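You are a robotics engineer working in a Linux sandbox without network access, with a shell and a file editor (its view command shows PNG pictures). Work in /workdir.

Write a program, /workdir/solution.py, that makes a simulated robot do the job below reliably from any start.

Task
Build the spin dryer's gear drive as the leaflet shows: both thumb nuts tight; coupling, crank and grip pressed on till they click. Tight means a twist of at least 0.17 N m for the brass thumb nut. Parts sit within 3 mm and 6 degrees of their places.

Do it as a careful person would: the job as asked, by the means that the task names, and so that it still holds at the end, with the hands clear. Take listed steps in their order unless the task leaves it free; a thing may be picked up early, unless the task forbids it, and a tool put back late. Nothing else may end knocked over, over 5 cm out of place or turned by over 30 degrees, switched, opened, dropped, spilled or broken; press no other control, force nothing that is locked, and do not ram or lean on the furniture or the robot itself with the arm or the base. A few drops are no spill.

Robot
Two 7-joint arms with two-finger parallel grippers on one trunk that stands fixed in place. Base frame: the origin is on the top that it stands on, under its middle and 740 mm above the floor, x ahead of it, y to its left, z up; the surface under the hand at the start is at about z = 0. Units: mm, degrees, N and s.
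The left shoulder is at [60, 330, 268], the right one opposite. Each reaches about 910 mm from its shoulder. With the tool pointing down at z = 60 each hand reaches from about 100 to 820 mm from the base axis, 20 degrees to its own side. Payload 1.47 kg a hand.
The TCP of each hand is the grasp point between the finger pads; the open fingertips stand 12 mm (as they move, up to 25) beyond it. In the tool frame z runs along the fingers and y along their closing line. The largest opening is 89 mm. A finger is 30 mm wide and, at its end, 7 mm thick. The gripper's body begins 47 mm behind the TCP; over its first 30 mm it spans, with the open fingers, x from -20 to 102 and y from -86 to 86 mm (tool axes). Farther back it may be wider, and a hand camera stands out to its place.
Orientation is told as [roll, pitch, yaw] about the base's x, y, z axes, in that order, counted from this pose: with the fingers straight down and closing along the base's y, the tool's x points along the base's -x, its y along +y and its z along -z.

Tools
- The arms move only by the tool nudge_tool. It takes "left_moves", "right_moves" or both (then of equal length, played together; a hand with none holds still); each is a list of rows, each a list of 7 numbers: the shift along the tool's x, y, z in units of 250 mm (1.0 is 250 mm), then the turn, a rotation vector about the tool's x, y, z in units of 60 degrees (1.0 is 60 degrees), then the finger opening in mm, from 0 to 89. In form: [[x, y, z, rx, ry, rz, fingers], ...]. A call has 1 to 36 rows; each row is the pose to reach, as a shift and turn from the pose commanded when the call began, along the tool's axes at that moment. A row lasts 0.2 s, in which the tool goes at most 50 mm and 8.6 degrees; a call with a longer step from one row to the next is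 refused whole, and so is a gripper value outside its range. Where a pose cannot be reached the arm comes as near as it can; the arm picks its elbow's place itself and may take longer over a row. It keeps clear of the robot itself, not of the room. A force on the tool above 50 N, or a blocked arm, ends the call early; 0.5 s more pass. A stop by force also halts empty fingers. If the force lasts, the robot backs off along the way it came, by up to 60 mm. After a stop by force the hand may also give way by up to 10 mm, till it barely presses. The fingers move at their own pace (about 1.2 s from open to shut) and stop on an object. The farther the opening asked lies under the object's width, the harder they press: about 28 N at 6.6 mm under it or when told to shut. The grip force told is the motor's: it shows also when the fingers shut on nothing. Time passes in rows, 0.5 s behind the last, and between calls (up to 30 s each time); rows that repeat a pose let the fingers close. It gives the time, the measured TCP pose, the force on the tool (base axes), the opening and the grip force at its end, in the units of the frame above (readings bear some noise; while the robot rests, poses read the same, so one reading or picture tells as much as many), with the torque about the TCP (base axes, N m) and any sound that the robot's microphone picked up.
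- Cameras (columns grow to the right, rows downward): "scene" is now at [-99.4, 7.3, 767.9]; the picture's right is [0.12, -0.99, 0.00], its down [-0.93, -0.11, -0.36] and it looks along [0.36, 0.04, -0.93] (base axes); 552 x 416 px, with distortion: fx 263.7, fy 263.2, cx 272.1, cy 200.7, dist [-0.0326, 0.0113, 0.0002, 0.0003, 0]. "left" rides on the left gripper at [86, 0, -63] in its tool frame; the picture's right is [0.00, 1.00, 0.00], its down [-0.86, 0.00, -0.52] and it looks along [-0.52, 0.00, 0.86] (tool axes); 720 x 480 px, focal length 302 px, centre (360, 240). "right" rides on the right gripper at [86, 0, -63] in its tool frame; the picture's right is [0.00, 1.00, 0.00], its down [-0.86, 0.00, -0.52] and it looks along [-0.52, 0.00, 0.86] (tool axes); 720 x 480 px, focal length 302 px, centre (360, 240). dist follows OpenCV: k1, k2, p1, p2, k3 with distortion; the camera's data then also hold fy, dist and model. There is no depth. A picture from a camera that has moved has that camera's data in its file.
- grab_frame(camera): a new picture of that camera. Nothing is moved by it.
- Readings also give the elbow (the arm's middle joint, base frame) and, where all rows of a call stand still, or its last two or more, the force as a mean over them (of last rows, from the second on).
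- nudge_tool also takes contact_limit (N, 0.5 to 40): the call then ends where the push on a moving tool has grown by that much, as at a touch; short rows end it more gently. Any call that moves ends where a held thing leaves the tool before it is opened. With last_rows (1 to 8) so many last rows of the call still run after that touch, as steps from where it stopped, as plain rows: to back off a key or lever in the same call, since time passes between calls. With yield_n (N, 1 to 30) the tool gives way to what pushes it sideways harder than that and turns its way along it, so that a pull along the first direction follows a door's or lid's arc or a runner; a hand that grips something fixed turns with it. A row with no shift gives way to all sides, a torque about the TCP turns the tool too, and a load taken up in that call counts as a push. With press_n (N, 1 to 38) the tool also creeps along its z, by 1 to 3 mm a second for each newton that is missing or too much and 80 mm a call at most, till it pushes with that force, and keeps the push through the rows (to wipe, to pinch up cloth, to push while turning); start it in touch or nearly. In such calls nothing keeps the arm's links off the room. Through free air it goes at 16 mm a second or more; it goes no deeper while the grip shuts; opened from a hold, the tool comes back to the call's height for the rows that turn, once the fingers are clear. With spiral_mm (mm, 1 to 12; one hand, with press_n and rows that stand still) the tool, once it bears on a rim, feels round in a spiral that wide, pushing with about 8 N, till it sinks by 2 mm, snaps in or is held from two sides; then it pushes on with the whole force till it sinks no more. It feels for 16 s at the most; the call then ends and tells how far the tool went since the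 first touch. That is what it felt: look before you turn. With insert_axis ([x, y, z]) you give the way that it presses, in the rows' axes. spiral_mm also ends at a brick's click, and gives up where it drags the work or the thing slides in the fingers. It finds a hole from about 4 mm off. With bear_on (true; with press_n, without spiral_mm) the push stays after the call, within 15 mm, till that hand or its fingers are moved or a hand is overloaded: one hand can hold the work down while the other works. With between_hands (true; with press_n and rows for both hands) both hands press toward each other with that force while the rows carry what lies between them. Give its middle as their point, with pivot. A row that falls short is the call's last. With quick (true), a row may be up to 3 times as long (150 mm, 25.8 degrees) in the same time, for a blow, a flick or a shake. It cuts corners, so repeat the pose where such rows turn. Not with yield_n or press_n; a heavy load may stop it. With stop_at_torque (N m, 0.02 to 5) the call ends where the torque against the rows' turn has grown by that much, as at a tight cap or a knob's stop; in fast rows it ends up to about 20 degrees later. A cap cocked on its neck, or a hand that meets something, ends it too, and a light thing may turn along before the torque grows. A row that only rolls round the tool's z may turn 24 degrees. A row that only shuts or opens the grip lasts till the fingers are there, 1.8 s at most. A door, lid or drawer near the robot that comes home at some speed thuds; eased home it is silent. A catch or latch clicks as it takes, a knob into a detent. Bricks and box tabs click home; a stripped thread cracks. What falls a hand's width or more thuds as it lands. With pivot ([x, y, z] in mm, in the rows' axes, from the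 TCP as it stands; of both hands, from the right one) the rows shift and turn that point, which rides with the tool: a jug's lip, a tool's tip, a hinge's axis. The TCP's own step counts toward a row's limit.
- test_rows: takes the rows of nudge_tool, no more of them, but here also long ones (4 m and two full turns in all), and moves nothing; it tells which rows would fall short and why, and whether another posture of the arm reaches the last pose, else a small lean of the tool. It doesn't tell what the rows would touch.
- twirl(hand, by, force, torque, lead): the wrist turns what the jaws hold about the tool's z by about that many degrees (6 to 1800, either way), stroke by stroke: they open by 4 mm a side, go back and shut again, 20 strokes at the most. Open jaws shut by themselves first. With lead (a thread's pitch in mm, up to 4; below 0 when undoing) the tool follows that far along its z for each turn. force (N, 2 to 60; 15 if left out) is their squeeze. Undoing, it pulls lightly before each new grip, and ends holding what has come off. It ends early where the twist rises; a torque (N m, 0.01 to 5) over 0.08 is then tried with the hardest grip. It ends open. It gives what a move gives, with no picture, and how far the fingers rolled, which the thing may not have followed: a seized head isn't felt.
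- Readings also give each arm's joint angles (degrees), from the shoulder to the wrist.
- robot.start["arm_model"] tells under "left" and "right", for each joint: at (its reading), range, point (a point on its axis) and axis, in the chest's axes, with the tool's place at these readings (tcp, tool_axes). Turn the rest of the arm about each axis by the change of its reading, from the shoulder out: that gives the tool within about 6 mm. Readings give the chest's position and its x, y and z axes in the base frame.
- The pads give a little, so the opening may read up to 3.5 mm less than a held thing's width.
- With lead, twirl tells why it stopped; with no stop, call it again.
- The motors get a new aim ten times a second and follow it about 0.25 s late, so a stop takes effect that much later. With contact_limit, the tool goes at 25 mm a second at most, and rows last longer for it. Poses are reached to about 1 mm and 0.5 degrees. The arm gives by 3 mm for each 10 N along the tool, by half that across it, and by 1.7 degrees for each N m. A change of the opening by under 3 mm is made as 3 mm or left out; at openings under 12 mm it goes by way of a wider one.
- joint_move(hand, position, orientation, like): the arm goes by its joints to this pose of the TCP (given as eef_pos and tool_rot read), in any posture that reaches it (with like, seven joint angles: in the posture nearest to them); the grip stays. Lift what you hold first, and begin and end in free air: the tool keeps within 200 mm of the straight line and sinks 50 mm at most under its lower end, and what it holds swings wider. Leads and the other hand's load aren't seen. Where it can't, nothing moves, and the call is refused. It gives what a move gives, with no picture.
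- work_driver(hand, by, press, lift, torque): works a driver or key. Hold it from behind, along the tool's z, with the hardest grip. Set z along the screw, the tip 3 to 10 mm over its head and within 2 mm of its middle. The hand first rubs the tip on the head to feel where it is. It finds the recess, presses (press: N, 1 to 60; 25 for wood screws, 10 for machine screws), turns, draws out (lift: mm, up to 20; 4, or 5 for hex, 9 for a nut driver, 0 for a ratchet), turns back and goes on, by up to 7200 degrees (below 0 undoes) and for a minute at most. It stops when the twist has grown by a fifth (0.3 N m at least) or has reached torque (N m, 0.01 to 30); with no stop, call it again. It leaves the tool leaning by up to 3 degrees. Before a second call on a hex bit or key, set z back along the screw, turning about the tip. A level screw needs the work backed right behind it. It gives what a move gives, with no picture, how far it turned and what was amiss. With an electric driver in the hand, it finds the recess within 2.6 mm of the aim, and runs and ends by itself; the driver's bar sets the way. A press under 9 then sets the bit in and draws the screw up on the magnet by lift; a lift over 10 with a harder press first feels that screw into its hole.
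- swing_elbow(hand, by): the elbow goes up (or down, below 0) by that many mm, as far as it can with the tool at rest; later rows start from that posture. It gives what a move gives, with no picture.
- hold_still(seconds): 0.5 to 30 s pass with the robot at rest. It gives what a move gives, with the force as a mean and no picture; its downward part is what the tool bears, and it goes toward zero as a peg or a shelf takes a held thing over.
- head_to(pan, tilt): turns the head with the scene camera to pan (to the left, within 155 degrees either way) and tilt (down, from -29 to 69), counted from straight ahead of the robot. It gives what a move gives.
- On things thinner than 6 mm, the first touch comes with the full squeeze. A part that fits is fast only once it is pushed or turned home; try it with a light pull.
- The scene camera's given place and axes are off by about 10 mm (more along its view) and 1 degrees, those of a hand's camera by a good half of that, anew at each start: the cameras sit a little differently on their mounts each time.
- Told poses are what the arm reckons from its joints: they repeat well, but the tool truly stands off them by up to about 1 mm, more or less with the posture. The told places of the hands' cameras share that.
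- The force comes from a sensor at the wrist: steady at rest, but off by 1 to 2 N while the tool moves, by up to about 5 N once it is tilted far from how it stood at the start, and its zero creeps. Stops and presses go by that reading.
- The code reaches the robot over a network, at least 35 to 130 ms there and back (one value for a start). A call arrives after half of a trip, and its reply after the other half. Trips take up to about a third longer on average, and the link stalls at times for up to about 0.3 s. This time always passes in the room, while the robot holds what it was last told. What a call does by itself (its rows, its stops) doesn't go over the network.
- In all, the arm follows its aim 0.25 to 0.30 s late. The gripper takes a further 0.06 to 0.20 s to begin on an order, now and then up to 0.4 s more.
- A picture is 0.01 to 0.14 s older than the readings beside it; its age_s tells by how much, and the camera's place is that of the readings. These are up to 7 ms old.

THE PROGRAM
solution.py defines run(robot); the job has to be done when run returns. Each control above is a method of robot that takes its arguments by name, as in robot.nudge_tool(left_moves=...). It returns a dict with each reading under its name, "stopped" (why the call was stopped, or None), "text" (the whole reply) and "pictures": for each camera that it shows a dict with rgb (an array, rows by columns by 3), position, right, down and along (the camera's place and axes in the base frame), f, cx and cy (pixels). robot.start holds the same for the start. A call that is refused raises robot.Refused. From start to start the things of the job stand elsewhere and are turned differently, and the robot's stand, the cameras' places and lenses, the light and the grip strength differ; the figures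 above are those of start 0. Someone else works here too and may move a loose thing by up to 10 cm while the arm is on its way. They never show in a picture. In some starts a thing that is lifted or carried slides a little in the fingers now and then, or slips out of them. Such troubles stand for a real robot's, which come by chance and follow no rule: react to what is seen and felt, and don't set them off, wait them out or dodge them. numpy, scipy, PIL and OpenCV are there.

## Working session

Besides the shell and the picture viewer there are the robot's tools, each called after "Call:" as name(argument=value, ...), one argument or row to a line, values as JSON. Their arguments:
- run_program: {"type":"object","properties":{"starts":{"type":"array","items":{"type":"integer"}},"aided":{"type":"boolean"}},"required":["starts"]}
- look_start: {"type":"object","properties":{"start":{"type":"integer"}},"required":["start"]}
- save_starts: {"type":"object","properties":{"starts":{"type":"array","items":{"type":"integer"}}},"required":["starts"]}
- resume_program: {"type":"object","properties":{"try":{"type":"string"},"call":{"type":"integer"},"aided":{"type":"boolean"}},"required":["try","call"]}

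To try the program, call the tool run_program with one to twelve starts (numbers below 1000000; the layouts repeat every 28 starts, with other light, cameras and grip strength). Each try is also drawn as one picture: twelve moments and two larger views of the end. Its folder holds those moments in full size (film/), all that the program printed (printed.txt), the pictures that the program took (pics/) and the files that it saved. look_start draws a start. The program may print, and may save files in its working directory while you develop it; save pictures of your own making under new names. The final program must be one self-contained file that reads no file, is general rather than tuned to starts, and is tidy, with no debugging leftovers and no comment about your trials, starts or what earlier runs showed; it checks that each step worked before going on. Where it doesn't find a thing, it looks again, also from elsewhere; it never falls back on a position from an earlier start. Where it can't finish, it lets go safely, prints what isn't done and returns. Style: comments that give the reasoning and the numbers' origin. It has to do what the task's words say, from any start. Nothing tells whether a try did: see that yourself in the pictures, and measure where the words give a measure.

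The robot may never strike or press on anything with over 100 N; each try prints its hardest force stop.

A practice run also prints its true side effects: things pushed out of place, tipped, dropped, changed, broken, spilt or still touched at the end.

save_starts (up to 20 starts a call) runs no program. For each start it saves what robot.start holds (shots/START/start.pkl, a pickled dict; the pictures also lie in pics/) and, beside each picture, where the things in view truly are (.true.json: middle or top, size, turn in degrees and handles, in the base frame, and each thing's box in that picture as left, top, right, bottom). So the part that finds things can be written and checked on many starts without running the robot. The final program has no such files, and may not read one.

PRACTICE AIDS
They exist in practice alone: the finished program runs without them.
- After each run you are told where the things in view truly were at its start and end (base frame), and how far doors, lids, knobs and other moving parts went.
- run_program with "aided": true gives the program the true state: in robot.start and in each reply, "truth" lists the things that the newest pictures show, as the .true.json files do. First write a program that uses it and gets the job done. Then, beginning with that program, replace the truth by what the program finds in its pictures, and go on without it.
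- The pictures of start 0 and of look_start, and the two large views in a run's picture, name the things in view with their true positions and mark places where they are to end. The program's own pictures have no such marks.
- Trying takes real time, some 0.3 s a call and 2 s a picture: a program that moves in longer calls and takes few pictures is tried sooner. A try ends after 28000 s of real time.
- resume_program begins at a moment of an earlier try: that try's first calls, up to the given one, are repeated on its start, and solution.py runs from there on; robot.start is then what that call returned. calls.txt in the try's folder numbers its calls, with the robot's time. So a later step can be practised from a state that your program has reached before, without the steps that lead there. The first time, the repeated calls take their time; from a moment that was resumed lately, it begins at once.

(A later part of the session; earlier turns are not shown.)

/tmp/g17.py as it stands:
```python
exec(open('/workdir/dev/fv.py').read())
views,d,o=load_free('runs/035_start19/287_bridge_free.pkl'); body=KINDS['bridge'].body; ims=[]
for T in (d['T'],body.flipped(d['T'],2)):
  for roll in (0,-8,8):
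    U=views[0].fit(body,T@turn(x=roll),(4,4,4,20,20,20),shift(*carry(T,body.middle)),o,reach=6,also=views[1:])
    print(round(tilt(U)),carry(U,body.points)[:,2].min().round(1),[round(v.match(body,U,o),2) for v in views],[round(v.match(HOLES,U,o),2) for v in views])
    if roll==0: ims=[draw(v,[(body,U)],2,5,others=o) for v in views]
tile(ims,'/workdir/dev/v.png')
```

```bash
cd /workdir && cat src/i_fitting.py src/y_run.py
```

```text
# ---------------------------------------------------------------------------------------------
# Building the drive
# ---------------------------------------------------------------------------------------------

# For each part, from the stack of measured heights: x and z of its seat on the base (the grip's on
# the crank), how far above that its pin ends, and how far above it a light push may leave it.
SEATS = {
    "pinion": (PIN_X["pinion"], 12, 24, 2.5),
    "white": (PIN_X["white"], 12, 32.5, 2.5),
    "spacer": (PIN_X["yellow"], PLATE_TOP, 30, 2.5),
    "yellow": (PIN_X["yellow"], 23, 17, 2.5),
    "bridge": (0, PILLAR_TOP, 40.5, 2.5),
    "nut": (STUD_X, 52, 11, 8),  # its thread takes 6 mm above the bridge
    "coupling": (PIN_X["pinion"], 59, 9, 8.5),
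    "crank": (PIN_X["yellow"], 74, 11, 6),
    "grip": (CRANK_ARM, 12.5, 25, 15),
}
PRESSED = {"coupling": 16, "crank": 12.2, "grip": 37.9}  # and the height on which to press them
FASTENED = ("nut", *PRESSED)
MESHES = {"white": ("pinion", 0), "yellow": ("white", 0.5)}  # its 12-toothed mate, its own phase


def fit_to_mount(part, G, width, within):
    """Whether the tool at G has a part by its proper hold, and along its axis to within that angle."""
    return tilt(G) > 180 - within and norm(G[:2, 3]) < 16 and width < part.kind.hold[0] + 5


class Fitter(Handler):
    TIGHT = 0.26  # N m: half as much again as the task asks, for the wrist reads to about 0.04

    def __init__(self, robot):
        super().__init__(robot)
        self.aimed = False  # whether the crank has been seen to point as in the leaflet

    def part(self, key):
        return next(p for p in self.parts if p.key == key)

    def spin(self, T):
        return heading((inv(self.base.pose) @ T)[:, 0])

    def mark_spin(self, key):
        part = self.part(key)
        return np.angle(part.votes) / (2 * np.pi) * part.kind.mark[1]

    def seat(self, part):
        x, z = SEATS[part.key][:2]
        host = self.part("crank") if part.key == "grip" else self.base
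        return host.pose @ shift(-x if part is self.part("nut") else x, 0, z)

    def spins(self, part):
        """The turns on its seat with which a part goes on."""
        if part.key in MESHES:
            # The mate stands towards +x: where it shows a tooth, this gear has to show a gap.
            mate, phase = MESHES[part.key]
            mate_teeth = (self.mark_spin(mate) - 180) / 30
            return (np.arange(round(360 / part.kind.pitch)) + 0.5 - mate_teeth - phase) * part.kind.pitch
        if part.key == "crank":
            return [180 + self.mark_spin("yellow")]
        return range(0, 360, 15) if part.kind.round else [0]

    def rate_mounting(self, side, part, holds, width, most=36):
        """The worth of mounting a part, for each of these tool poses in its frame and each spin."""
        spins = self.spins(part)
        spins = spins[::max(1, len(spins) // most)]
        goals = [self.seat(part) @ turn(z=a) @ G for G in holds for a in spins]
        return self.rate(side, goals, width + 8, [part]).reshape(len(holds), -1)

    def next_holds(self, part, rest, side):
        width, holds = super().next_holds(part, rest, side)
        if tilt(rest) < 10 and not part.kind.round:  # the hand's turn on it is then its turn over the base
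            holds = holds[[self.rate_mounting(side, part, holds, width).argmax()]]
        return width, holds

    def fit_arm(self, part):
        """The side whose arm can mount a part best, and the worth that is good enough for that."""
        width, holds, _ = grasps(part, shift(z=100), *part.kind.hold)
        holds = [G for G in holds if G[2, 2] < -0.99 and abs(G[1, 0]) < 0.01]
        best = {side: self.rate_mounting(side, part, holds, width, 12).max() for side in self.arms}
        side = max(best, key=best.get)
        if best[side] <= 0:
            raise Trouble(f"no hand can get to the {part.kind.name}'s place")
        return side, min(8, 0.7 * best[side])

    def ways_to_take(self, part, fit_side, enough, cramped):
        """(merit, side, hold, width, opening): best such that it can be mounted as held, else set down better."""
        choices = []
        for (width, holds, drawbacks), side in itertools.product(all_grasps(part, cramped), self.arms):
            opening = width + (7 if cramped else 16)
            # A fallen part may lie against a pin, which would get between the fingers too.
            worth = self.rate(side, part.pose @ holds, (opening, width + 2) if part.fallen else opening, [part])
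            far = norm(self.base.pose[:3, 3] - SHOULDER[side]) / 100  # the far arm has to push the other one aside
            plumb = [k for k, G in enumerate(holds)
                     if worth[k] >= enough and fit_to_mount(part, G, width, 5) and tilt(part.pose) < 10]
            mounting = self.rate_mounting(side, part, holds[plumb], width, 6).max(1) if plumb else []
            choices += [(100 + min(worth[k], m, 14) + (worth[k] + m) / 20 - far, side, holds[k], width, opening)
                        for k, m in zip(plumb, mounting) if m >= enough]
            if any(choice[0] > 50 for choice in choices):
                continue
            places = self.spots(part, {side, fit_side})
            detour = far / 2 + 8 * (side != fit_side and tilt(part.pose) < 10)  # few places suit both arms
            for k in [k for k in np.argsort(drawbacks - worth) if worth[k] > 0][:12]:
                goals = places @ hovering(rest_for(part.kind, holds[k]), holds[k], width) @ holds[k]
                setting = self.rate(side, goals, width + 16, [part]).max()
                if setting > 0:
                    choices.append((min(worth[k], setting, 18) - drawbacks[k] - detour, side, holds[k], width, opening))
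        return choices

    def pick(self, part, fit_side, enough):
        choices = self.ways_to_take(part, fit_side, enough, cramped=False)
        if not choices:
            self.scout()
            choices = self.ways_to_take(part, fit_side, enough, cramped=True)
        if not choices:
            return self.drag(part)
        whim = 4 * np.clip(len(part.stations) - 2, 0, 3)  # if it has been moved in vain, other grasps get their turn
        _, side, *grasp = max(choices, key=lambda choice: choice[0] + whim * RANDOM.random())
        self.take(self.arms[side], part, *grasp)

    def gets_shut_in(self, part, side):
        """Whether a part can be taken now, but not once the drive has grown beside it."""
        if part.pose is None or norm((part.pose - self.base.pose)[:3, 3]) > 220:
            return False
        self.planned = [(p.body, self.seat(p) @ turn(z=self.spins(p)[0])) for p in self.parts[:self.parts.index(part)]]
        later = self.ways_to_take(part, side, np.inf, cramped=False)
        self.planned = []
        return not later and bool(self.ways_to_take(part, side, np.inf, cramped=True))

    def move_out(self, part, side):
        """Do whatever comes next to get a part into the open."""
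        if self.loaded_arm():
            self.set_down(self.loaded_arm(), side)
        elif part.pose is None:
            self.look_for(part)
        else:
            self.pick(part, side, np.inf)

    def look_for(self, part):
        """Find a lost part. One that fell may lie on anything near, or may have dropped onto its pin."""
        places = [at for at in [*part.trail[::-1], self.base.pose[:3, 3]]
                  if part.fallen and all(norm((at - done)[:2]) > 90 for done in part.circled)]
        if not places:
            part.circled = []
            return self.search([self.study(arm) for arm in self.arms.values()
                                if part.trail and norm(arm.pose[:3, 3] - part.last_place) < 300])
        part.circled.append(places[0])
        views = self.circle(places[0])
        on_top = [(score * self.credit(key, T), key, T) for view in views for score, key, T in self.spot(view, [part])]
        on_pin = [self.seat(part) @ shift(z=up) @ turn(z=self.spins(part)[0]) for up in (0, SEATS[part.key][3] - 2)]
        found = free_sightings(views, part.key, places[0], self.things(), [T for *_, T in on_top] + on_pin)
        score, T = max(((score * self.credit(part.key, T), T) for score, T in found), key=lambda one: one[0], default=(0, None))
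        if score < self.SURE:  # if it has rolled far, only one picture may show it
            self.assign([one for one in on_top if one[0] > self.SURE], [part])
            return
        self.settle(part, T)
        on = inv(self.seat(part)) @ part.pose
        if norm(on[:2, 3]) < 3 and tilt(on) < 8 and on[2, 3] < SEATS[part.key][3] + 2.5:
            self.inspect(views[-1], part)
            part.done = part.key not in FASTENED

    def regard_base(self, view, hiding=()):
        """Measure the base, and with it what is on it, as this arm in this posture sees it."""
        placed = [p for p in self.parts if p.placed]
        fixed = [p for p in placed if p.done and p.key not in ("crank", "grip")]
        # The base is screwed down, so each fit begins amid the earlier ones and their errors don't add up.
        self.base_fits.append(self.base.pose)
        usual = np.median(self.base_fits[1:] or self.base_fits, axis=0)
        reset = shift(*usual[:2, 3]) @ turn(z=heading(usual[:, 0])) @ inv(self.base.pose)
        T = view.fit(FITTINGS, reset @ self.base.pose, [1, 1, 0.3, 0, 0, 0.3],
                     riders=[(p.kind.plain, reset @ self.seat(p)) for p in fixed],
                     others=[*hiding, *[(p.body, p.pose) for p in placed if p not in fixed]])
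        for p in placed + [self.base]:
            p.pose = T @ inv(self.base.pose) @ p.pose
        for part in [p for p in placed if p.kind.mark]:
            self.regard_mark(view, part, [*hiding, *self.things([part])])

    def regard_mark(self, view, part, others):
        """Teeth are faint in one picture, so all pictures vote on them, the newer ones more."""
        (mark, pitch), shares = part.kind.mark, np.arange(8) / 8
        fits = [view.match(mark, framed(self.base.pose, part.pose) @ turn(z=s * pitch), others) for s in shares]
        part.votes = 0.7 * part.votes + np.dot(fits, np.exp(2j * np.pi * shares))

    def regard_crank(self, view, hiding):
        """The crank turns freely and sags on its shaft by 2 or 3 degrees, which moves its pin."""
        crank = self.part("crank")
        others = [*hiding, *self.things([crank, self.part("grip")])]
        seat = framed(turn(z=heading(crank.pose[:, 0])), self.seat(crank))
        fits = [view.fit(crank.body, seat @ turn(z=a) @ turn(y=sag), [0.5, 0, 0, 0, 2, 3], seat, others, reach=4)
                for a in (0, -3, 3, -6, 6) for sag in (1, 3.5)]
        crank.pose = max(fits, key=lambda U: view.match(crank.body, U, others))

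    def mount(self, arm, spin):
        part, (_, _, entry, slack) = arm.load[0], SEATS[arm.load[0].key]

        def goal(up=0.0):
            return self.seat(part) @ shift(z=up) @ turn(z=spin) @ inv(arm.load[1])

        part.attempts += 1
        self.come_over(arm, goal())
        stands = [goal(entry + 12)]
        if part.key == "bridge":  # right over its place it would hide the whole base
            stands = [stands[0] @ shift(y=y) for y in (-45, 45)]
        arm.go(stands[np.argmax(self.rate(arm.side, stands, arm.opening))], mm=5, contact_limit=6)
        view = arm.look()
        hiding = [(part.body, self.regard_load(arm, view))]
        self.regard_base(view, hiding)
        if part.key == "grip":
            self.regard_crank(view, hiding)
        if norm((goal(entry + 12) - arm.pose)[:2, 3]) > 5:
            arm.go(goal(entry + 12), mm=5, contact_limit=6)
        arm.go(goal(entry + 3), mm=2, degrees=4, contact_limit=6)
        arm.clicked = False
        self.insert(arm, goal()[2, 3], slack)
        if part.key == "crank":  # the leaflet has it point over the nut; the gears turn with it
            self.twist(arm, np.linspace(0, wrap(180 - self.spin(arm.pose @ arm.load[1])), 12).clip(-45, 45), repeat=2)
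        if part.key in PRESSED:  # above about 22 N a part slides in the fingers
            arm.push(19, arm.pose[2, 3] - goal()[2, 3] + 8)
        self.feel_load(arm)
        part.pose = framed(turn(z=heading((arm.pose @ arm.load[1])[:, 0])), self.seat(part))
        part.placed, part.votes, part.done, arm.load = True, 0j, arm.clicked, None
        arm.set_fingers(arm.opening + 8)
        self.leave(arm)
        if not part.done:
            self.inspect(arm.look(), part)
            part.done = part.key not in FASTENED

    def twist(self, arm, angles, repeat=0, **options):
        """Turn the load about its own axis."""
        held = arm.load[1]
        arm.play([arm.pose @ held @ turn(z=a) @ inv(held) for a in [*angles] + [angles[-1]] * repeat], **options)

    def insert(self, arm, seat_z, slack):
        """Lower the load onto its pin, feeling for the pin and for the gaps between teeth."""
        part = arm.load[0]
        swing = {"white": 7, "yellow": 6, "bridge": 1, "crank": 14}.get(part.key, 4)  # over half a tooth
        for wide, way in itertools.product((1, 2, 1), ("lower", "spiral", "twist")):
            if way == "lower":
                way_down = self.seat(part)[:3, 2] * (seat_z - 3 - arm.pose[2, 3])
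                arm.line(shift(*way_down) @ arm.pose, mm=2, contact_limit=4)
            elif way == "spiral":
                arm.play([arm.pose] * 3, press_n=8, spiral_mm=1 + wide)
            else:
                self.twist(arm, wide * swing * np.sin(np.linspace(0, 2 * np.pi, 25)), press_n=5)
            self.feel_load(arm)
            # The arm gives by 0.3 mm for each newton, which its readings don't show.
            if arm.pose[2, 3] - seat_z < slack or arm.clicked:
                return
        raise Trouble(f"the {part.kind.name} won't go on")

    def inspect(self, view, part):
        """See that a part is on its pin, and how far above its seat."""
        part.placed = False
        self.regard_base(view, [(part.body, part.pose)])
        if part.key == "grip":
            self.regard_crank(view, [(part.body, part.pose)])
        others, seat, (*_, slack) = self.things([part]), self.seat(part), SEATS[part.key]
        stand = seat @ turn(z=heading((inv(seat) @ part.pose)[:, 0])) @ turn(y=2 * (part.key == "crank"))
        loose = [1, 1, 3, 1, 1, 3] if part.key == "grip" else [0.4, 0.4, 3, 0, 2 * (part.key == "crank"), 3]
        fits = [view.fit(part.body, stand @ shift(z=up), loose, stand, others, reach=reach)
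                for up in np.arange(0, slack + 10, 3) for reach in (4, 10)]
        T = max(fits, key=lambda U: view.match(part.body, U, others))
        if view.match(part.body, T, others) < self.THERE:
            part.lose(T[:3, 3], fallen=True)
            raise Trouble(f"the {part.kind.name} is not on its pin")
        part.pose, height = T, T[2, 3] - seat[2, 3]
        if height > slack + 2.5:  # a picture from above tells a height to about that
            raise Trouble(f"the {part.kind.name} sits too high")
        part.placed = True
        if part.kind.mark:
            self.regard_mark(view, part, others)
        return height

    def find_again(self, view, part, first):
        if part.placed:
            self.inspect(view, part)
        else:
            super().find_again(view, part, first)

    def best_hand(self, part, goals, opening):
        worth = {side: self.rate(side, goals, opening, [part]) for side in self.arms}
        # A hand that is over the part already may as well stay as it is.
        _, side, k = max((w - min(norm(self.arms[side].pose - above(goals[k], self.RISE)), 30) / 10, side, k)
                         for side in worth for k, w in enumerate(worth[side]))
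        if worth[side][k] <= 0:
            raise Trouble(f"no hand can get to the {part.kind.name}")
        return self.arms[side], goals[k]

    def press(self, part):
        """Press a part home with the shut fingertips, which lie across one of the coupling's dogs."""
        goals = [part.pose @ turn(z=a) @ shift(z=PRESSED[part.key] + 4 + fingertip(0)) @ TOOL_DOWN
                 for a in range(30, 360, 60)]
        arm, goal = self.best_hand(part, goals, 0)
        self.reach_for(arm, part, goal, 0, looks=1)
        arm.clicked = False
        arm.line(shift(z=-10) @ arm.pose, mm=1.5, contact_limit=4)
        arm.push(44, SEATS[part.key][3] + 3)  # the robot stops by itself at 50 N
        part.done = arm.clicked
        self.leave(arm)
        if not part.done:
            raise Trouble(f"the {part.kind.name} has not clicked")

    def free_rolls(self, arm, nut, opening):
        """The ends of the longest stroke, of up to 168 degrees, that wrist and room allow."""
        rolls = np.arange(-168, 169, 12)
        Q = arm.joints + np.outer(SENSE[arm.side] * rolls, np.eye(7)[6])
        free = (abs(Q[:, 6]) < 165) & (self.air(arm.side, Q, hand_balls(opening), [nut], close=True).min(1) > 4)
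        first = rolls[~free & (rolls < 0)].max(initial=-180) + 12
        last = rolls[~free & (rolls > 0)].min(initial=180) - 12
        stroke = min(last - first, 168)
        if stroke < 36:
            raise Trouble("there is no room to turn the nut")
        first = np.clip(-stroke // 2, first, last - stroke)
        self.make_room(arm, Q[(rolls >= first) & (rolls <= first + stroke)])
        return first, first + stroke

    def screw(self, nut):
        """Run a nut down in quick strokes, then tighten it with the hardest grip."""
        width, low, _ = nut.kind.hold
        goals = [nut.pose @ turn(z=a) @ shift(z=low + fingertip(width)) @ TOOL_DOWN for a in range(0, 360, 15)]
        arm, goal = self.best_hand(nut, goals, width + 9)
        self.reach_for(arm, nut, goal, width + 9)
        roll, (first, last) = 0, self.free_rolls(arm, nut, width + 13)
        turns, push = SEATS["nut"][3] + 1, 0.6  # the thread's pitch is 1 mm; the push, in mm, makes about 2 N

        def grip_anew(back, rise):
            shares = np.linspace(0, 1, int(np.ceil(abs(back) / 24)) + 1).tolist() + [1] * 3
            arm.play([arm.pose @ shift(z=-s * rise) @ turn(z=s * back) for s in shares], [width + 9] * (len(shares) - 1) + [0])
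            if arm.stopped or abs(arm.opening - width) > 3:
                raise Trouble(f"the fingers lost the nut: {arm.stopped}")

        for k in range(int(360 * turns / (last - first)) + 1):
            grip_anew(first - roll, push if k else 0)
            start, stroke = arm.pose, last - first
            shares = np.linspace(0, 1, int(np.ceil(stroke / 24)) + 1)[1:].tolist() + [1]
            arm.play([start @ shift(z=s * (stroke / 360 + push)) @ turn(z=s * stroke) for s in shares], stop_at_torque=0.15)
            roll = first + (heading((inv(start) @ arm.pose)[:, 0]) + 6) % 360 - 6
            if arm.stopped:
                break
        for _ in range(4):
            grip_anew(first - roll, 0)
            start = arm.pose
            twist = arm.tighten(min(last - first, 90), self.TIGHT)
            roll = first + heading((inv(start) @ arm.pose)[:, 0])
            if twist > 0.8 * self.TIGHT:
                break
        else:
            nut.placed = False  # its thread has not taken: it is lifted off and set on anew
            raise Trouble("the nut does not get tight")
        self.leave(arm)
        nut.done = self.inspect(arm.look(), nut) < 3.5
        if not nut.done:
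            raise Trouble("the nut binds before it is down")

    def advance(self, part):
        """Do whatever comes next for this part."""
        arm = self.loaded_arm()
        if part.placed:
            return self.screw(part) if part.key == "nut" else self.press(part)
        if part.pose is None and not arm:
            return self.look_for(part)
        fit_side, enough = self.fit_arm(part)
        if not arm:
            return self.pick(part, fit_side, enough)
        G = inv(arm.load[1])
        worth = self.rate_mounting(arm.side, part, [G], arm.opening)[0]
        # A part that lay aslant may have shifted as the fingers shut: it is stood up and taken anew.
        sits_well = fit_to_mount(part, G, arm.opening, 12) and tilt(part.lay) < 10
        if sits_well and worth.max() >= 0.6 * enough and part.attempts < 2:
            self.mount(arm, self.spins(part)[np.argmax(worth)])
        else:
            self.set_down(arm, fit_side)

    def aim_crank(self):
        """See whether the crank points over the nut, as in the leaflet; if not, turn it by its grip."""
        grip, crank = self.part("grip"), self.part("crank")
        width, low, _ = grip.kind.hold
        goals = [shift(*self.seat(grip)[:3, 3]) @ turn(z=a) @ shift(z=low + 5 + fingertip(width)) @ TOOL_DOWN
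                 for a in range(0, 360, 15)]
        arm, goal = self.best_hand(grip, goals, width + 16)
        self.reach_for(arm, grip, goal, width + 16, looks=0)
        view, before = arm.look(), self.seat(grip)
        self.regard_base(view)
        self.regard_crank(view, [(grip.body, before)])
        grip.pose, miss = self.seat(grip), wrap(180 - self.spin(crank.pose))
        self.aimed = abs(miss) < 3  # half of what the task allows
        if self.aimed:
            return
        arm.go(shift(*(grip.pose - before)[:3, 3]) @ goal, mm=5, contact_limit=6)
        arm.set_fingers(0)
        shaft = self.seat(crank)
        swing = shaft @ turn(z=miss) @ inv(shaft)
        arm.line(framed(arm.pose, swing @ arm.pose), mm=2, contact_limit=8)
        crank.pose, grip.pose = swing @ crank.pose, swing @ grip.pose
        self.leave(arm)

    def attempt(self, step, *arguments):
        """Do a step; if it goes wrong, say why, get the hands clear and return the reason."""
        try:
            step(*arguments)
        except (Trouble, self.robot.Refused) as trouble:
            print(trouble)
            if isinstance(trouble, Blocked) and "held thing" not in str(trouble):
                self.shunned.append(self.errand)
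            if step != self.leave:
                for arm in self.arms.values():
                    self.attempt(self.leave, arm)
            return str(trouble)

    def persist(self, finished, most, step, *arguments):
        """Repeat a step till finished(), so many times at most, and not beyond ten alike troubles."""
        troubles, self.shunned = [], []
        while not finished() and len(troubles) < most and all(troubles.count(one) < 10 for one in troubles if one):
            troubles.append(self.attempt(step, *arguments))
        return finished()

    def build(self):
        if all(self.attempt(self.survey) for _ in range(2)):
            return
        near_side = min(SHOULDER, key=lambda side: norm(SHOULDER[side] - self.base.pose[:3, 3]))
        for part in self.parts[1:]:
            if self.gets_shut_in(part, near_side):
                self.persist(lambda: part.stations and part.pose is not None, 12, self.move_out, part, near_side)
                self.let_go()
        for part in self.parts:
            # A part takes two to ten steps; one that has rolled into a corner, many more.
            if not self.persist(lambda: part.done, 80, self.advance, part):
                return
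            part.pose = framed(part.pose, self.seat(part))
        self.persist(lambda: self.aimed, 5, self.aim_crank)

    def let_go(self):
        """Leave nothing in the hands: failing a better place, a part is lowered right where it is."""
        for arm in self.arms.values():
            for _ in range(3):
                if arm.load:
                    self.attempt(self.set_down, arm, arm.side)
            if arm.load:
                arm.clear_z, arm.load = arm.pose[2, 3], None
                arm.line(shift(z=-arm.clear_z) @ arm.pose, mm=5, contact_limit=4)
                arm.set_fingers(arm.opening + 16)
                self.attempt(self.leave, arm)


def run(robot):
    fitter = Fitter(robot)
    fitter.build()
    fitter.let_go()
    undone = [part.kind.name for part in fitter.parts if not part.done]
    if not fitter.aimed:
        undone.append("turning the crank to its place")
    print("Not done: " + ", ".join(undone) if undone else "The gear drive is built.")
```

```bash
cd /workdir && cat dev/x_common.py dev/x3.py dev/g19.py dev/g17.py dev/mm.py dev/build.sh; ls dev
```

```text
# ---- development only
import pickle,time,os
np.set_printoptions(precision=2,suppress=True,linewidth=170)
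NAMES={'red pinion':'pinion','white double gear':'white','black spacer':'spacer','yellow crank gear':'yellow','silver bridge plate':'bridge','brass thumb nut':'nut','green coupling':'coupling','grey crank':'crank','black crank grip':'grip'}
LOG=open('log.txt','w')
def log(*a): print(*a,file=LOG,flush=True)
def _pack(r):
    r=dict(r); r['pictures']={k:{**p,'rgb':cv2.imencode('.png',p['rgb'],[cv2.IMWRITE_PNG_COMPRESSION,1])[1]} for k,p in (r.get('pictures') or {}).items()}; return r
def _unpack(r):
    if isinstance(r,str): return r
    r=dict(r); r['pictures']={k:{**p,'rgb':cv2.imdecode(p['rgb'],1)} for k,p in r['pictures'].items()}; return r
def tape(folder):
    out=[]
    with open(folder+'/tape.pkl','rb') as f:
        while True:
            try: out.append(pickle.load(f))
            except EOFError: return out
class Spy:
    """Logs and records calls; with /workdir/dev/resume.txt ('folder call') the first calls come from that try's tape."""
    def __init__(s,r,old=None):
        s.r=r; s.Refused=r.Refused; s.n=0; s.old=old or []; s.out=open('tape.pkl','wb')
        if old is None and 'arm_model' not in r.start or old is None and r.start['time_s']>0:
            folder,n=open('/workdir/dev/resume.txt').read().split(); s.old=tape('/workdir/runs/'+folder)[:int(n)+1]
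        s.start=_unpack(s.old[0][1]) if s.old else r.start
        s.truth=s.start.get('truth'); pickle.dump(('start',_pack(s.start)),s.out)
    def __getattr__(s,name):
        def call(**kw):
            s.n+=1; f1=lambda v:' '.join('%g'%x for x in np.round(np.ravel(v),1)+0.)
            short=' '.join(f'{k[0]}{len(v)}[{f1(np.array(v[-1])*[250,250,250,60,60,60,1])}]' if k.endswith('_moves') else f'{k}={f1(v) if isinstance(v,list) else v}' for k,v in kw.items() if k not in('like','position','orientation'))
            if s.n<len(s.old):
                if s.old[s.n][0]!=name: log('TAPE MISMATCH',s.n,name,s.old[s.n][0]); raise SystemExit('tape mismatch')
                r=_unpack(s.old[s.n][1])
            else:
                try: r=getattr(s.r,name)(**kw)
                except s.Refused as x: r=str(x)
            pickle.dump((name,r if isinstance(r,str) else _pack(r)),s.out); s.out.flush()
            if isinstance(r,str): log('#%d'%s.n,name,short,kw.get('position'),kw.get('orientation'),'REFUSED',r); raise s.Refused(r)
            if r.get('truth'): s.truth=r['truth']
            h=kw.get('hand') or ('left' if 'left_moves' in kw else 'right')
            if 'time_s' in r:
                extra=[l for l in r['text'].split('\n') if not l.startswith(('time_s','left_','right_','chest','head pan','left joints allow','right joints allow')) and l!=r['stopped']]
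                st=(r['stopped'] or '').replace('the force on the tool changed by as much as was asked','touch').split('; the commanded pose')[0].replace('stopped in ','')
                log('#%d'%s.n,name[:5],short,'| t%.0f'%r['time_s'],f1(r[h+'_eef_pos']),'/',f1(r[h+'_tool_rot']),'F',f1(r[h+'_force']),'Tz',r[h+'_wrist_torque'][2],'w',r[h+'_grip_width'],r[h+'_grip_force'],('q '+f1(np.round(r[h+'_joint angles']))) if name=='joint_move' else '','STOP '+st if st else '',' | '.join(extra)[:500])
            else: log('#%d'%s.n,name[:5],short,r['text'][:300] if name!='grab_frame' else '')
            return r
        return call

import traceback
exec(open('/workdir/dev/draw.py').read())
def show(T): return 'None' if T is None else f'{T[:3,3].round(1)} y{heading(T[:,0]):.1f} t{tilt(T):.1f}'
N=[0]
def save(b,v,items,name,others=()):
    name=f'{b.robot.n:03d}_{name}'
    try: tile([draw(v,items,3,20,others=others),draw(v,items,3,20,others=others,dots=False)],name+'.png')
    except Exception as e: log('draw',e)
    pickle.dump(dict(rgb=v.rgb,pose=v.pose,tool=v.tool,side=[k for k,a in b.arms.items() if getattr(a,'view',None) is v][0] if any(getattr(a,'view',None) is v for a in b.arms.values()) else None,items=[T for _,T in items],opening=[a.opening for a in b.arms.values()],all=[(p.key,p.pose,p.placed) for p in [b.base]+b.parts]),open(name+'.pkl','wb'))
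def truth(b,part,T):
    if not b.robot.truth or T is None: return ''
    c=carry(T,part.body.middle)
    ts=[t for t in b.robot.truth if NAMES.get(t['name'])==part.key]
    if not ts: return 'TRUTH unseen'
    t=min(ts,key=lambda t:norm(np.array(t['centre'])-c))
    return f"TRUTH d{(c-np.array(t['centre'])).round(1)} y{t['yaw']} t{t['tilt']} z{t['foot_top_z']}"
_look=Arm.look
def look(s,picture=None):
    s.view=_look(s,picture); return s.view
Arm.look=look
_print=print
def print(*a,**k):
    if 'file' in k: _print(*a,**k)
    else: _print('!!',*a,file=LOG,flush=True)
class Dev(Fitter):
    def find_again(s,view,part,first):
        T0=part.pose
        if part.placed: return super().find_again(view,part,first)
        try: super().find_again(view,part,first)
        finally:
            T=T0 if part.pose is None else part.pose; o=s.things([part])
            log('  seen',part.key,show(part.pose),'d',(T-T0)[:2,3].round(1),'m%.2f'%view.match(part.body,T,o),truth(s,part,T)); save(s,view,[(part.body,T)],part.key+'_seen',o)
    def take(s,arm,part,G,width,opening):
        log('TAKE',part.key,arm.side,G[:3,3].round(1),'lean %.0f'%(180-tilt(G)),'rate %.1f'%s.rate(arm.side,[part.pose@G],opening,[part])[0],'cpu %.0f'%time.process_time())
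        super().take(arm,part,G,width,opening); h=arm.load[1]; T=arm.view.tool@h
        log('  held',h[:3,3].round(1),'m%.2f'%arm.view.match(part.body,T),truth(s,part,T)); save(s,arm.view,[(part.body,T)],part.key+'_shut')
    def regard_load(s,arm,view):
        part,h0=arm.load
        try: T=super().regard_load(arm,view)
        except Trouble: save(s,view,[(part.body,view.tool@h0)],part.key+'_loadbad'); log(truth(s,part,view.tool@h0)); raise
        log('  load',arm.load[1][:3,3].round(1),turn_of(arm.load[1]@inv(h0)).round(1),'m%.2f'%view.match(part.body,T),truth(s,part,T)); save(s,view,[(part.body,T)],part.key+'_load'); return T
    def regard_base(s,view,hiding=()):
        super().regard_base(view,hiding); log('  base',show(s.base.pose),'m%.2f'%view.match(FITTINGS,s.base.pose,[*hiding,*s.things([s.base])]),' '.join(f'{p.key}:{s.mark_spin(p.key):.0f}({abs(p.votes):.2f})' for p in s.parts if p.placed and p.kind.mark))
    def regard_crank(s,view,hiding):
        super().regard_crank(view,hiding); c=s.part('crank'); log('  crank',show(inv(s.seat(c))@c.pose),'m%.2f'%view.match(c.body,c.pose,hiding)); save(s,view,[(c.body,c.pose)],'crank_on',hiding)
    def mount(s,arm,spin):
        part=arm.load[0]; log('MOUNT',part.key,'spin %.0f'%spin,'rate %.1f'%s.rate(arm.side,[s.seat(part)@turn(z=spin)@inv(arm.load[1])],arm.opening+8)[0]); super().mount(arm,spin)
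    def insert(s,arm,z,slack):
        p=arm.pose; log('  insert to z %.1f'%z); super().insert(arm,z,slack); log('  gap %.1f'%(arm.pose[2,3]-z),'side',(arm.pose-p)[:2,3].round(1))
    def set_down(s,arm,side): log('SETDOWN',arm.load[0].key,side); super().set_down(arm,side)
    def inspect(s,view,part):
        T0=part.pose
        try: return super().inspect(view,part)
        finally:
            T=T0 if part.pose is None else part.pose; o=s.things([part])
            log('  INSPECT',part.key,show(inv(s.seat(part))@T),'m%.2f'%view.match(part.body,T,o),truth(s,part,T)); save(s,view,[(part.body,T)],part.key+'_after',o)
    def screw(s,nut): log('SCREW'); super().screw(nut)
    def press(s,part): log('PRESS',part.key); super().press(part)
    def search(s,views=()):
        s.searches=getattr(s,'searches',0)+1
        if s.searches>CAP-5: raise RuntimeError('too many searches')
        log('SEARCH'); super().search(views); log('  found',' '.join(p.key+str(p.pose[:2,3].round())+('' if tilt(p.pose)<5 else 't%.0f'%tilt(p.pose)) for p in [s.base]+s.parts if p.pose is not None and not p.placed))
    def attempt(s,step,*a):
        r=super().attempt(step,*a); s.troubles=getattr(s,'troubles',0)+bool(r)
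        if s.troubles>CAP: raise RuntimeError('too many troubles')
        return r
    def drag(s,part): log('DRAG',part.key); super().drag(part)
    def aim_crank(s): log('AIM'); super().aim_crank()
    def circle(s,place):
        log('CIRCLE',place.round()); views=super().circle(place); s.circ=(views,place,s.things()); return views
_fs=free_sightings
def free_sightings(views,kind,near,others,on_top):
    t0=time.process_time(); res=_fs(views,kind,near,others,on_top); score,T=max(res,key=lambda o:o[0],default=(0,None)); b=BENCH[0]; part=b.part(kind)
    log('  FREE',kind,'%.2f'%score,show(T),'on base',show(None if T is None else inv(b.base.pose)@T),truth(b,part,T),'%.0fs'%(time.process_time()-t0))
    name=f'{b.robot.n:03d}_{kind}_free'
    pickle.dump(dict(views=[(cv2.imencode('.png',v.rgb)[1],v.pose,v.tool,v.f,v.centre,np.packbits(v.blind),np.packbits(v.top)) for v in views],kind=kind,near=near,on_top=on_top,T=T,truth=b.robot.truth,
        things=[(p.key,p.pose) for p in [b.base]+b.parts if p.pose is not None]+[('rest',U) for _,U in b.rest]),open(name+'.pkl','wb'))
    if T is not None: tile([draw(v,[(part.body,T)],2,40,others=others) for v in views],name+'.png')
    return res
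BENCH=[]; CAP=45
def run(robot):
    robot=Spy(robot); b=Dev(robot); BENCH.append(b)
    try: b.build(); b.let_go()
    except Exception: _print('\n'.join(l for l in traceback.format_exc().split('\n') if '^^' not in l)[-500:])
    _print('done:',sum(p.done for p in b.parts),'troubles',getattr(b,'troubles',0),'cpu %.0f'%time.process_time())
# first looks at the bridge, from the logged prior and from wrong ones
exec(open('/workdir/dev/dv.py').read())
import re
key='bridge'; part_i=int(sys.argv[1]); rows=[]
def load(p):
    d=pickle.load(open(p,'rb')); pic=dict(rgb=d['rgb'],f=302.,cx=360,cy=240)
    js=glob.glob(os.path.dirname(p)+'/pics/*_%s.json'%d['side'])
    if js:
        j=json.load(open(js[0])); pic.update({k:j[k] for k in('f','cx','cy') if k in j})
    v=View(pic,d['pose'],[(fingers(d['opening'][d['side']=='right']),d['tool'])]); v.tool=d['tool']; return v,d
class B(Handler):
    def __init__(s): s.rest=[];s.planned=[];s.mirages=[]
rng=np.random.default_rng(1)
for f in sorted(glob.glob('runs/0[34]*/log.txt'))[part_i::2]:
    n=0;first=False
    for l in open(f):
        if l.startswith('#'): n=int(l.split()[0][1:])
        elif l.startswith('TAKE'): first=True
        elif l.startswith('  seen'):
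            if first and l.split()[1]==key:
                m=re.search(r'TRUTH d\[(.*)\] y(\S+) t(\S+)',l); p=os.path.dirname(f)+f'/{n:03d}_{key}_seen.pkl'
                if m and os.path.exists(p):
                    v,d=load(p); b=B(); b.base=Part('base'); b.parts=[Part(k) for k in ORDER]
                    for q,(k,T,pl) in zip([b.base]+b.parts,d['all']): q.pose=T
                    T=d['items'][0]; q=b.parts[4]; out=[]; true=carry(T,q.body.middle)-np.array(m[1].split(),float)
                    priors=[T]+([shift(*rng.normal(0,10,2),-14 if T[2,3]>7 else 14)@T] if tilt(T)<1 and norm(np.array(m[1].split(),float))<5 else [])
                    t0=time.time()
                    for U in priors:
                        q.pose=U; b.rest=[]; b.settle(q,U)
                        try: b.find_again(v,q,True)
                        except Trouble: out.append('gone'); continue
                        e=carry(q.pose,q.body.middle)-true; a=wrap(heading(q.pose[:,0])-float(m[2]))
                        out.append(('ok' if norm(e)<4 and abs(a)<3 else f'BAD{e.round()}{a:.0f}')+' %.2f'%v.match(HOLES,q.pose))
                    rows.append((f[5:-8],n,m[3],m[1],out,'%.0fs'%(time.time()-t0)))
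                    if any(not o.startswith('ok') for o in out) or '168' in f: print(*rows[-1],flush=True)
            first=False
print(len(rows),'looks')
# first looks at two-ended parts: which way round does find_again take them, from either prior?
exec(open('/workdir/dev/dv.py').read())
import re
key=sys.argv[1]; part_i=int(sys.argv[2]); rows=[]
def load(p):
    d=pickle.load(open(p,'rb')); pic=dict(rgb=d['rgb'],f=302.,cx=360,cy=240)
    js=glob.glob(os.path.dirname(p)+'/pics/*_%s.json'%d['side'])
    if js:
        j=json.load(open(js[0])); pic.update({k:j[k] for k in('f','cx','cy') if k in j})
    v=View(pic,d['pose'],[(fingers(d['opening'][d['side']=='right']),d['tool'])]); v.tool=d['tool']; return v,d
class B(Handler):
    def __init__(s): s.rest=[];s.planned=[];s.mirages=[]
for f in sorted(glob.glob('runs/*/log.txt'))[part_i::2]:
    n=0;first=False
    for l in open(f):
        if l.startswith('#'): n=int(l.split()[0][1:])
        elif l.startswith('TAKE'): first=True
        elif l.startswith('  seen'):
            if first and l.split()[1]==key and 'None' not in l:
                m=re.search(r'TRUTH d\[(.*)\] y(\S+) t(\S+)',l); p=os.path.dirname(f)+f'/{n:03d}_{key}_seen.pkl'
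                if m and os.path.exists(p) and norm(np.array(m[1].split(),float))<8:
                    v,d=load(p); b=B(); b.base=Part('base'); b.parts=[Part(k) for k in ORDER]
                    for q,(k,T,pl) in zip([b.base]+b.parts,d['all']): q.pose=T
                    T=d['items'][0]; q=min((q for q in b.parts if q.key==key and q.pose is not None),key=lambda q:norm(q.pose-T)); q.fallen=True; out=[]
                    for U in (T,q.body.flipped(T,1)):
                        q.pose=U; q.axis_votes=np.zeros(3)
                        try: b.find_again(v,q,True)
                        except Trouble: out.append('gone'); continue
                        ty,tt=float(m[2]),float(m[3])
                        ok=abs(tilt(q.pose)-tt)<45 and (abs(tt-90)>30 or q.pose[:3,2]@T[:3,2]>0)
                        out.append(('ok' if ok else 'BAD')+'%.0f'%norm(q.axis_votes))
                    rows.append((f[5:-8],n,m[3],out))
                    if any(not o.startswith('ok') for o in out) or norm(q.axis_votes)<8 or (key!='grip' and abs(float(m[3])-90)<30): print(*rows[-1],flush=True)
            first=False
print(len(rows),'looks')
# montage of saved overlays from several runs: mm.py run:NNN ...
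import sys,glob,numpy as np,cv2
from PIL import Image
exec(open('/workdir/dev/draw.py').read().split('def tile')[1].join(['def tile','']))
ims=[]
for a in sys.argv[1:]:
    f,n=a.split(':'); p=sorted(glob.glob(f'/workdir/runs/{f}/{n}*.png'))[0]; im=np.array(Image.open(p).convert('RGB'))
    s=min(1,420/max(im.shape[:2])); im=cv2.resize(im,None,fx=s,fy=s,interpolation=cv2.INTER_AREA).copy()
    cv2.putText(im,a.replace('_start','.'),(3,14),0,.5,(255,255,0),1); ims.append(im)
tile(ims,'/workdir/dev/v.png')
#!/bin/bash
# usage: build.sh [dev files...]
cd /workdir; cat src/[a-y]_*.py "$@" > solution.py; python -c "import ast;ast.parse(open('/workdir/solution.py').read())"
bases.pkl
build.sh
cal0.pkl
cal1.pkl
cov0.py
cov1.py
cov2.py
crop.py
dr.py
draw.py
dv.py
e_head.py
ed.py
ex1.py
ex2.py
ex3.py
ex4.py
ex5.py
fv.py
g1.py
g10.py
g11.py
g12.py
g13.py
g14.py
g16.py
g17.py
g18.py
g19.py
g2.py
g3.py
g4.py
g5.py
g6.py
g7.py
g8.py
g9.py
geo1.py
geo2.py
geo3.py
geo4.py
geo5.py
geo6.py
hull.pkl
k1.py
k2.py
kin0.py
lib0.py
m.py
m2.py
m3.py
m4.py
m5.py
m6.py
m7.py
m8.py
m9.py
mkviews.py
mm.py
mock.py
mont.py
mont0.png
mont1.png
mont2.png
mp.py
p1.py
p10.py
p2.py
p3.py
p4.py
p4.sh
p5.py
p6.py
p7.py
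p8.py
p9.py
pics.py
r1.py
r2.py
r3.py
r4.py
replay.py
resume.txt
s1.py
s2.py
s3.py
seg.sh
state.py
sv.py
sv2.py
t1.py
t2.py
t3.py
t4.py
t5.py
t6.py
t7.py
tr.sh
truth.py
v.png
v2.png
v3.png
vis0.py
vw.py
w.png
w2.png
x1.py
x2.py
x3.py
x4.py
x5.py
x6.py
x7.py
x_common.py
x_room0.py
```

```bash
cd /workdir && cat dev/dv.py dev/draw.py; grep -n -v "^#" runs/043_start172/log.txt | grep -n -i -A14 "TAKE coupling" | head -50; ls runs/043_start172 | grep coupling; python dev/mm.py 043_start172:313 043_start172:315
```

```text
# offline helpers: loads the source modules into one namespace
import glob,pickle,time,sys,os,json
from PIL import Image
for _f in sorted(glob.glob('/workdir/src/[a-y]_*.py')): exec(compile(open(_f).read(),_f,'exec'))
exec(open('/workdir/dev/draw.py').read())
np.set_printoptions(precision=2,suppress=True,linewidth=170)
def toolpose(last,h):
    T=shift(*last[h+'_eef_pos']);T[:3,:3]=Rotation.from_euler('xyz',last[h+'_tool_rot'],degrees=True).as_matrix();return T@TOOL_DOWN
from PIL import Image
def draw(v,items,scale=3,pad=14,gain=1.4,others=(),around=None,dots=True):
    P=[v.project(v.contour(b,T,others,step=1.5)[0]) for b,T in items]; P=np.vstack(P+[np.zeros((0,2))])
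    Q=P if around is None else v.project(np.atleast_2d(around))
    if not len(Q): Q=np.array([[0,0],v.size])
    lo=np.clip(Q.min(0)-pad,0,v.size-10).astype(int);hi=np.clip(Q.max(0)+pad,lo+10,v.size).astype(int)
    im=cv2.resize(v.rgb[lo[1]:hi[1],lo[0]:hi[0]],None,fx=scale,fy=scale,interpolation=cv2.INTER_CUBIC)
    im=(255*(im/255.)**(1/gain)).astype(np.uint8)
    if dots:
      for p in ((P-lo+.5)*scale-.5).round().astype(int):
        if 0<=p[0]<im.shape[1] and 0<=p[1]<im.shape[0]: im[p[1],p[0]]=(255,0,255)
    return im
def tile(ims,out,W=1600):
    rows=[[]];x=0
    for im in ims:
        if x+im.shape[1]>W and rows[-1]: rows.append([]);x=0
        rows[-1].append(im);x+=im.shape[1]
    W=max(sum(i.shape[1] for i in r) for r in rows)
    H=sum(max(i.shape[0] for i in r) for r in rows);o=np.zeros((H,W,3),np.uint8);y=0
    for r in rows:
        x=0
        for im in r: o[y:y+im.shape[0],x:x+im.shape[1]]=im;x+=im.shape[1]
        y+=max(i.shape[0] for i in r)
    Image.fromarray(o).save(out)
100:410:TAKE coupling left [ 0.   0.  28.5] lean 0 rate 13.6 cpu 71
101-414:  seen coupling [384.5 168.    0. ] y36.5 t0.0 d [-2.5  2.2] m0.41 TRUTH d[-4.5  2.   0. ] y68.0 t0 z[0.0, 16.0]
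102-417:  seen coupling [385.3 168.8   0. ] y72.5 t0.0 d [0.7 0.8] m0.30 TRUTH d[-3.7  2.8  0. ] y68.0 t0 z[0.0, 16.0]
103-423:  held [-0.3  0.2 28.6] m0.24 TRUTH d[ -3.7   1.2 -80. ] y68.0 t0 z[80.0, 96.0]
104-424:MOUNT coupling spin 60 rate 19.3
105-432:  load [ 1.5  0.1 33.5] [0.  5.7 0. ] m0.37 TRUTH d[ 3.7  2.6 -5.5] y-40.0 t0 z[80.0, 96.0]
106-433:  base [321.4 259.1   0.1] y-95.6 t0.0 m0.66 pinion:-15(1.28) white:-8(0.01) yellow:-26(0.65)
107-435:  insert to z 92.6
108-437:  gap 3.8 side [-0.1 -0.1]
109-460:  base [321.2 259.   -0.1] y-95.5 t0.0 m0.70 pinion:-12(0.47) white:-8(0.01) yellow:-27(0.70)
110-461:  INSPECT coupling [-0.1  0.1  0.2] y59.8 t0.0 m0.26 TRUTH d[ 3.5  1.4 -4.9] y-30.0 t32 z[58.0, 86.0]
111-462:!! the green coupling is not on its pin
112-463:CIRCLE [317. 219.  64.]
113-473:  FREE coupling 0.69 [317.6 219.8  64.8] y-148.0 t30.7 on base [39.4  0.1 64.8] y-52.5 t30.7 TRUTH d[ 0.4 -0.8 -0.3] y-30.0 t32 z[58.0, 86.0] 5s
114:474:TAKE coupling left [-3.3 -0.4 28.6] lean 18 rate 18.5 cpu 82
115-478:  seen coupling [318.1 219.5  64.8] y-148.6 t30.7 d [ 0.6 -0.3] m0.71 TRUTH d[ 0.9 -1.1 -0.3] y-30.0 t32 z[58.0, 86.0]
116-481:  seen coupling [317.6 219.2  64.8] y-147.1 t30.7 d [-0.5 -0.3] m0.51 TRUTH d[ 0.5 -1.5 -0.3] y-30.0 t32 z[58.0, 86.0]
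117-487:  held [11.4 -0.2 26.6] m0.35 TRUTH d[ 24.1  19.  -67.3] y-31.0 t32 z[125.0, 154.0]
118-488:SETDOWN coupling right
119-500:  load [11.3 -0.2 26.1] [-0.  0. -0.] m0.46 TRUTH d[ 1.1 -0.8  0.3] y83.0 t2 z[20.0, 37.0]
120:505:TAKE coupling left [ 0.   0.  28.5] lean 0 rate 14.7 cpu 86
121-509:  seen coupling [420.5 179.5   0. ] y-39.2 t0.0 d [ 0.5 -0.5] m0.70 TRUTH d[ 0.5 -0.5  0. ] y83.0 t0 z[0.0, 16.0]
122-512:  seen coupling [420.6 179.7   0. ] y-37.4 t0.0 d [0.1 0.2] m0.50 TRUTH d[ 0.6 -0.3  0. ] y83.0 t0 z[0.0, 16.0]
123-518:  held [ 0.6 -0.1 27.6] m0.47 TRUTH d[  1.5  -0.4 -81. ] y83.0 t0 z[81.0, 97.0]
124-519:MOUNT coupling spin 90 rate 19.4
125-527:  load [ 0.6 -0.1 27.5] [-0.  0.  0.] m0.47 TRUTH d[ 0.8 -0.2 -0.2] y114.0 t0 z[80.0, 97.0]
126-528:  base [321.7 258.8   0.1] y-95.6 t0.0 m0.65 pinion:-12(0.33) white:-8(0.01) yellow:-20(0.87)
127-530:  insert to z 86.6
128-532:  gap 6.5 side [0.8 0.2]
129-542:TAKE crank left [ 59.9 -21.5  40.1] lean 55 rate 23.7 cpu 89
130-546:  seen crank [232.8 239.3  12. ] y-174.0 t90.0 d [-1.6 -1.2] m0.52 TRUTH d[ 0.  -0.3 -0.5] y7.0 t90 z[-4.0, 26.0]
131-549:  seen crank [232.9 239.   12. ] y-173.8 t90.0 d [ 0.2 -0.4] m0.67 TRUTH d[ 0.3 -0.8 -0.5] y7.0 t90 z[-4.0, 26.0]
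132-555:  held [-23.  -60.6  37.6] m0.73 TRUTH d[ -1.8  22.3 -74.5] y7.0 t90 z[71.0, 100.0]
133-556:SETDOWN crank left
134-568:  load [-22.9 -60.6  37.5] [-0.  0.  0.] m0.62 TRUTH d[-0.3  0.1  0.8] y108.0 t0 z[19.0, 57.0]
313_coupling_seen.pkl
313_coupling_seen.png
315_coupling_seen.pkl
315_coupling_seen.png
320_coupling_shut.pkl
320_coupling_shut.png
327_coupling_load.pkl
327_coupling_load.png
351_coupling_after.pkl
351_coupling_after.png
360_coupling_free.pkl
360_coupling_free.png
363_coupling_seen.pkl
363_coupling_seen.png
365_coupling_seen.pkl
365_coupling_seen.png
370_coupling_shut.pkl
370_coupling_shut.png
381_coupling_load.pkl
381_coupling_load.png
388_coupling_seen.pkl
388_coupling_seen.png
390_coupling_seen.pkl
390_coupling_seen.png
395_coupling_shut.pkl
395_coupling_shut.png
402_coupling_load.pkl
402_coupling_load.png
```

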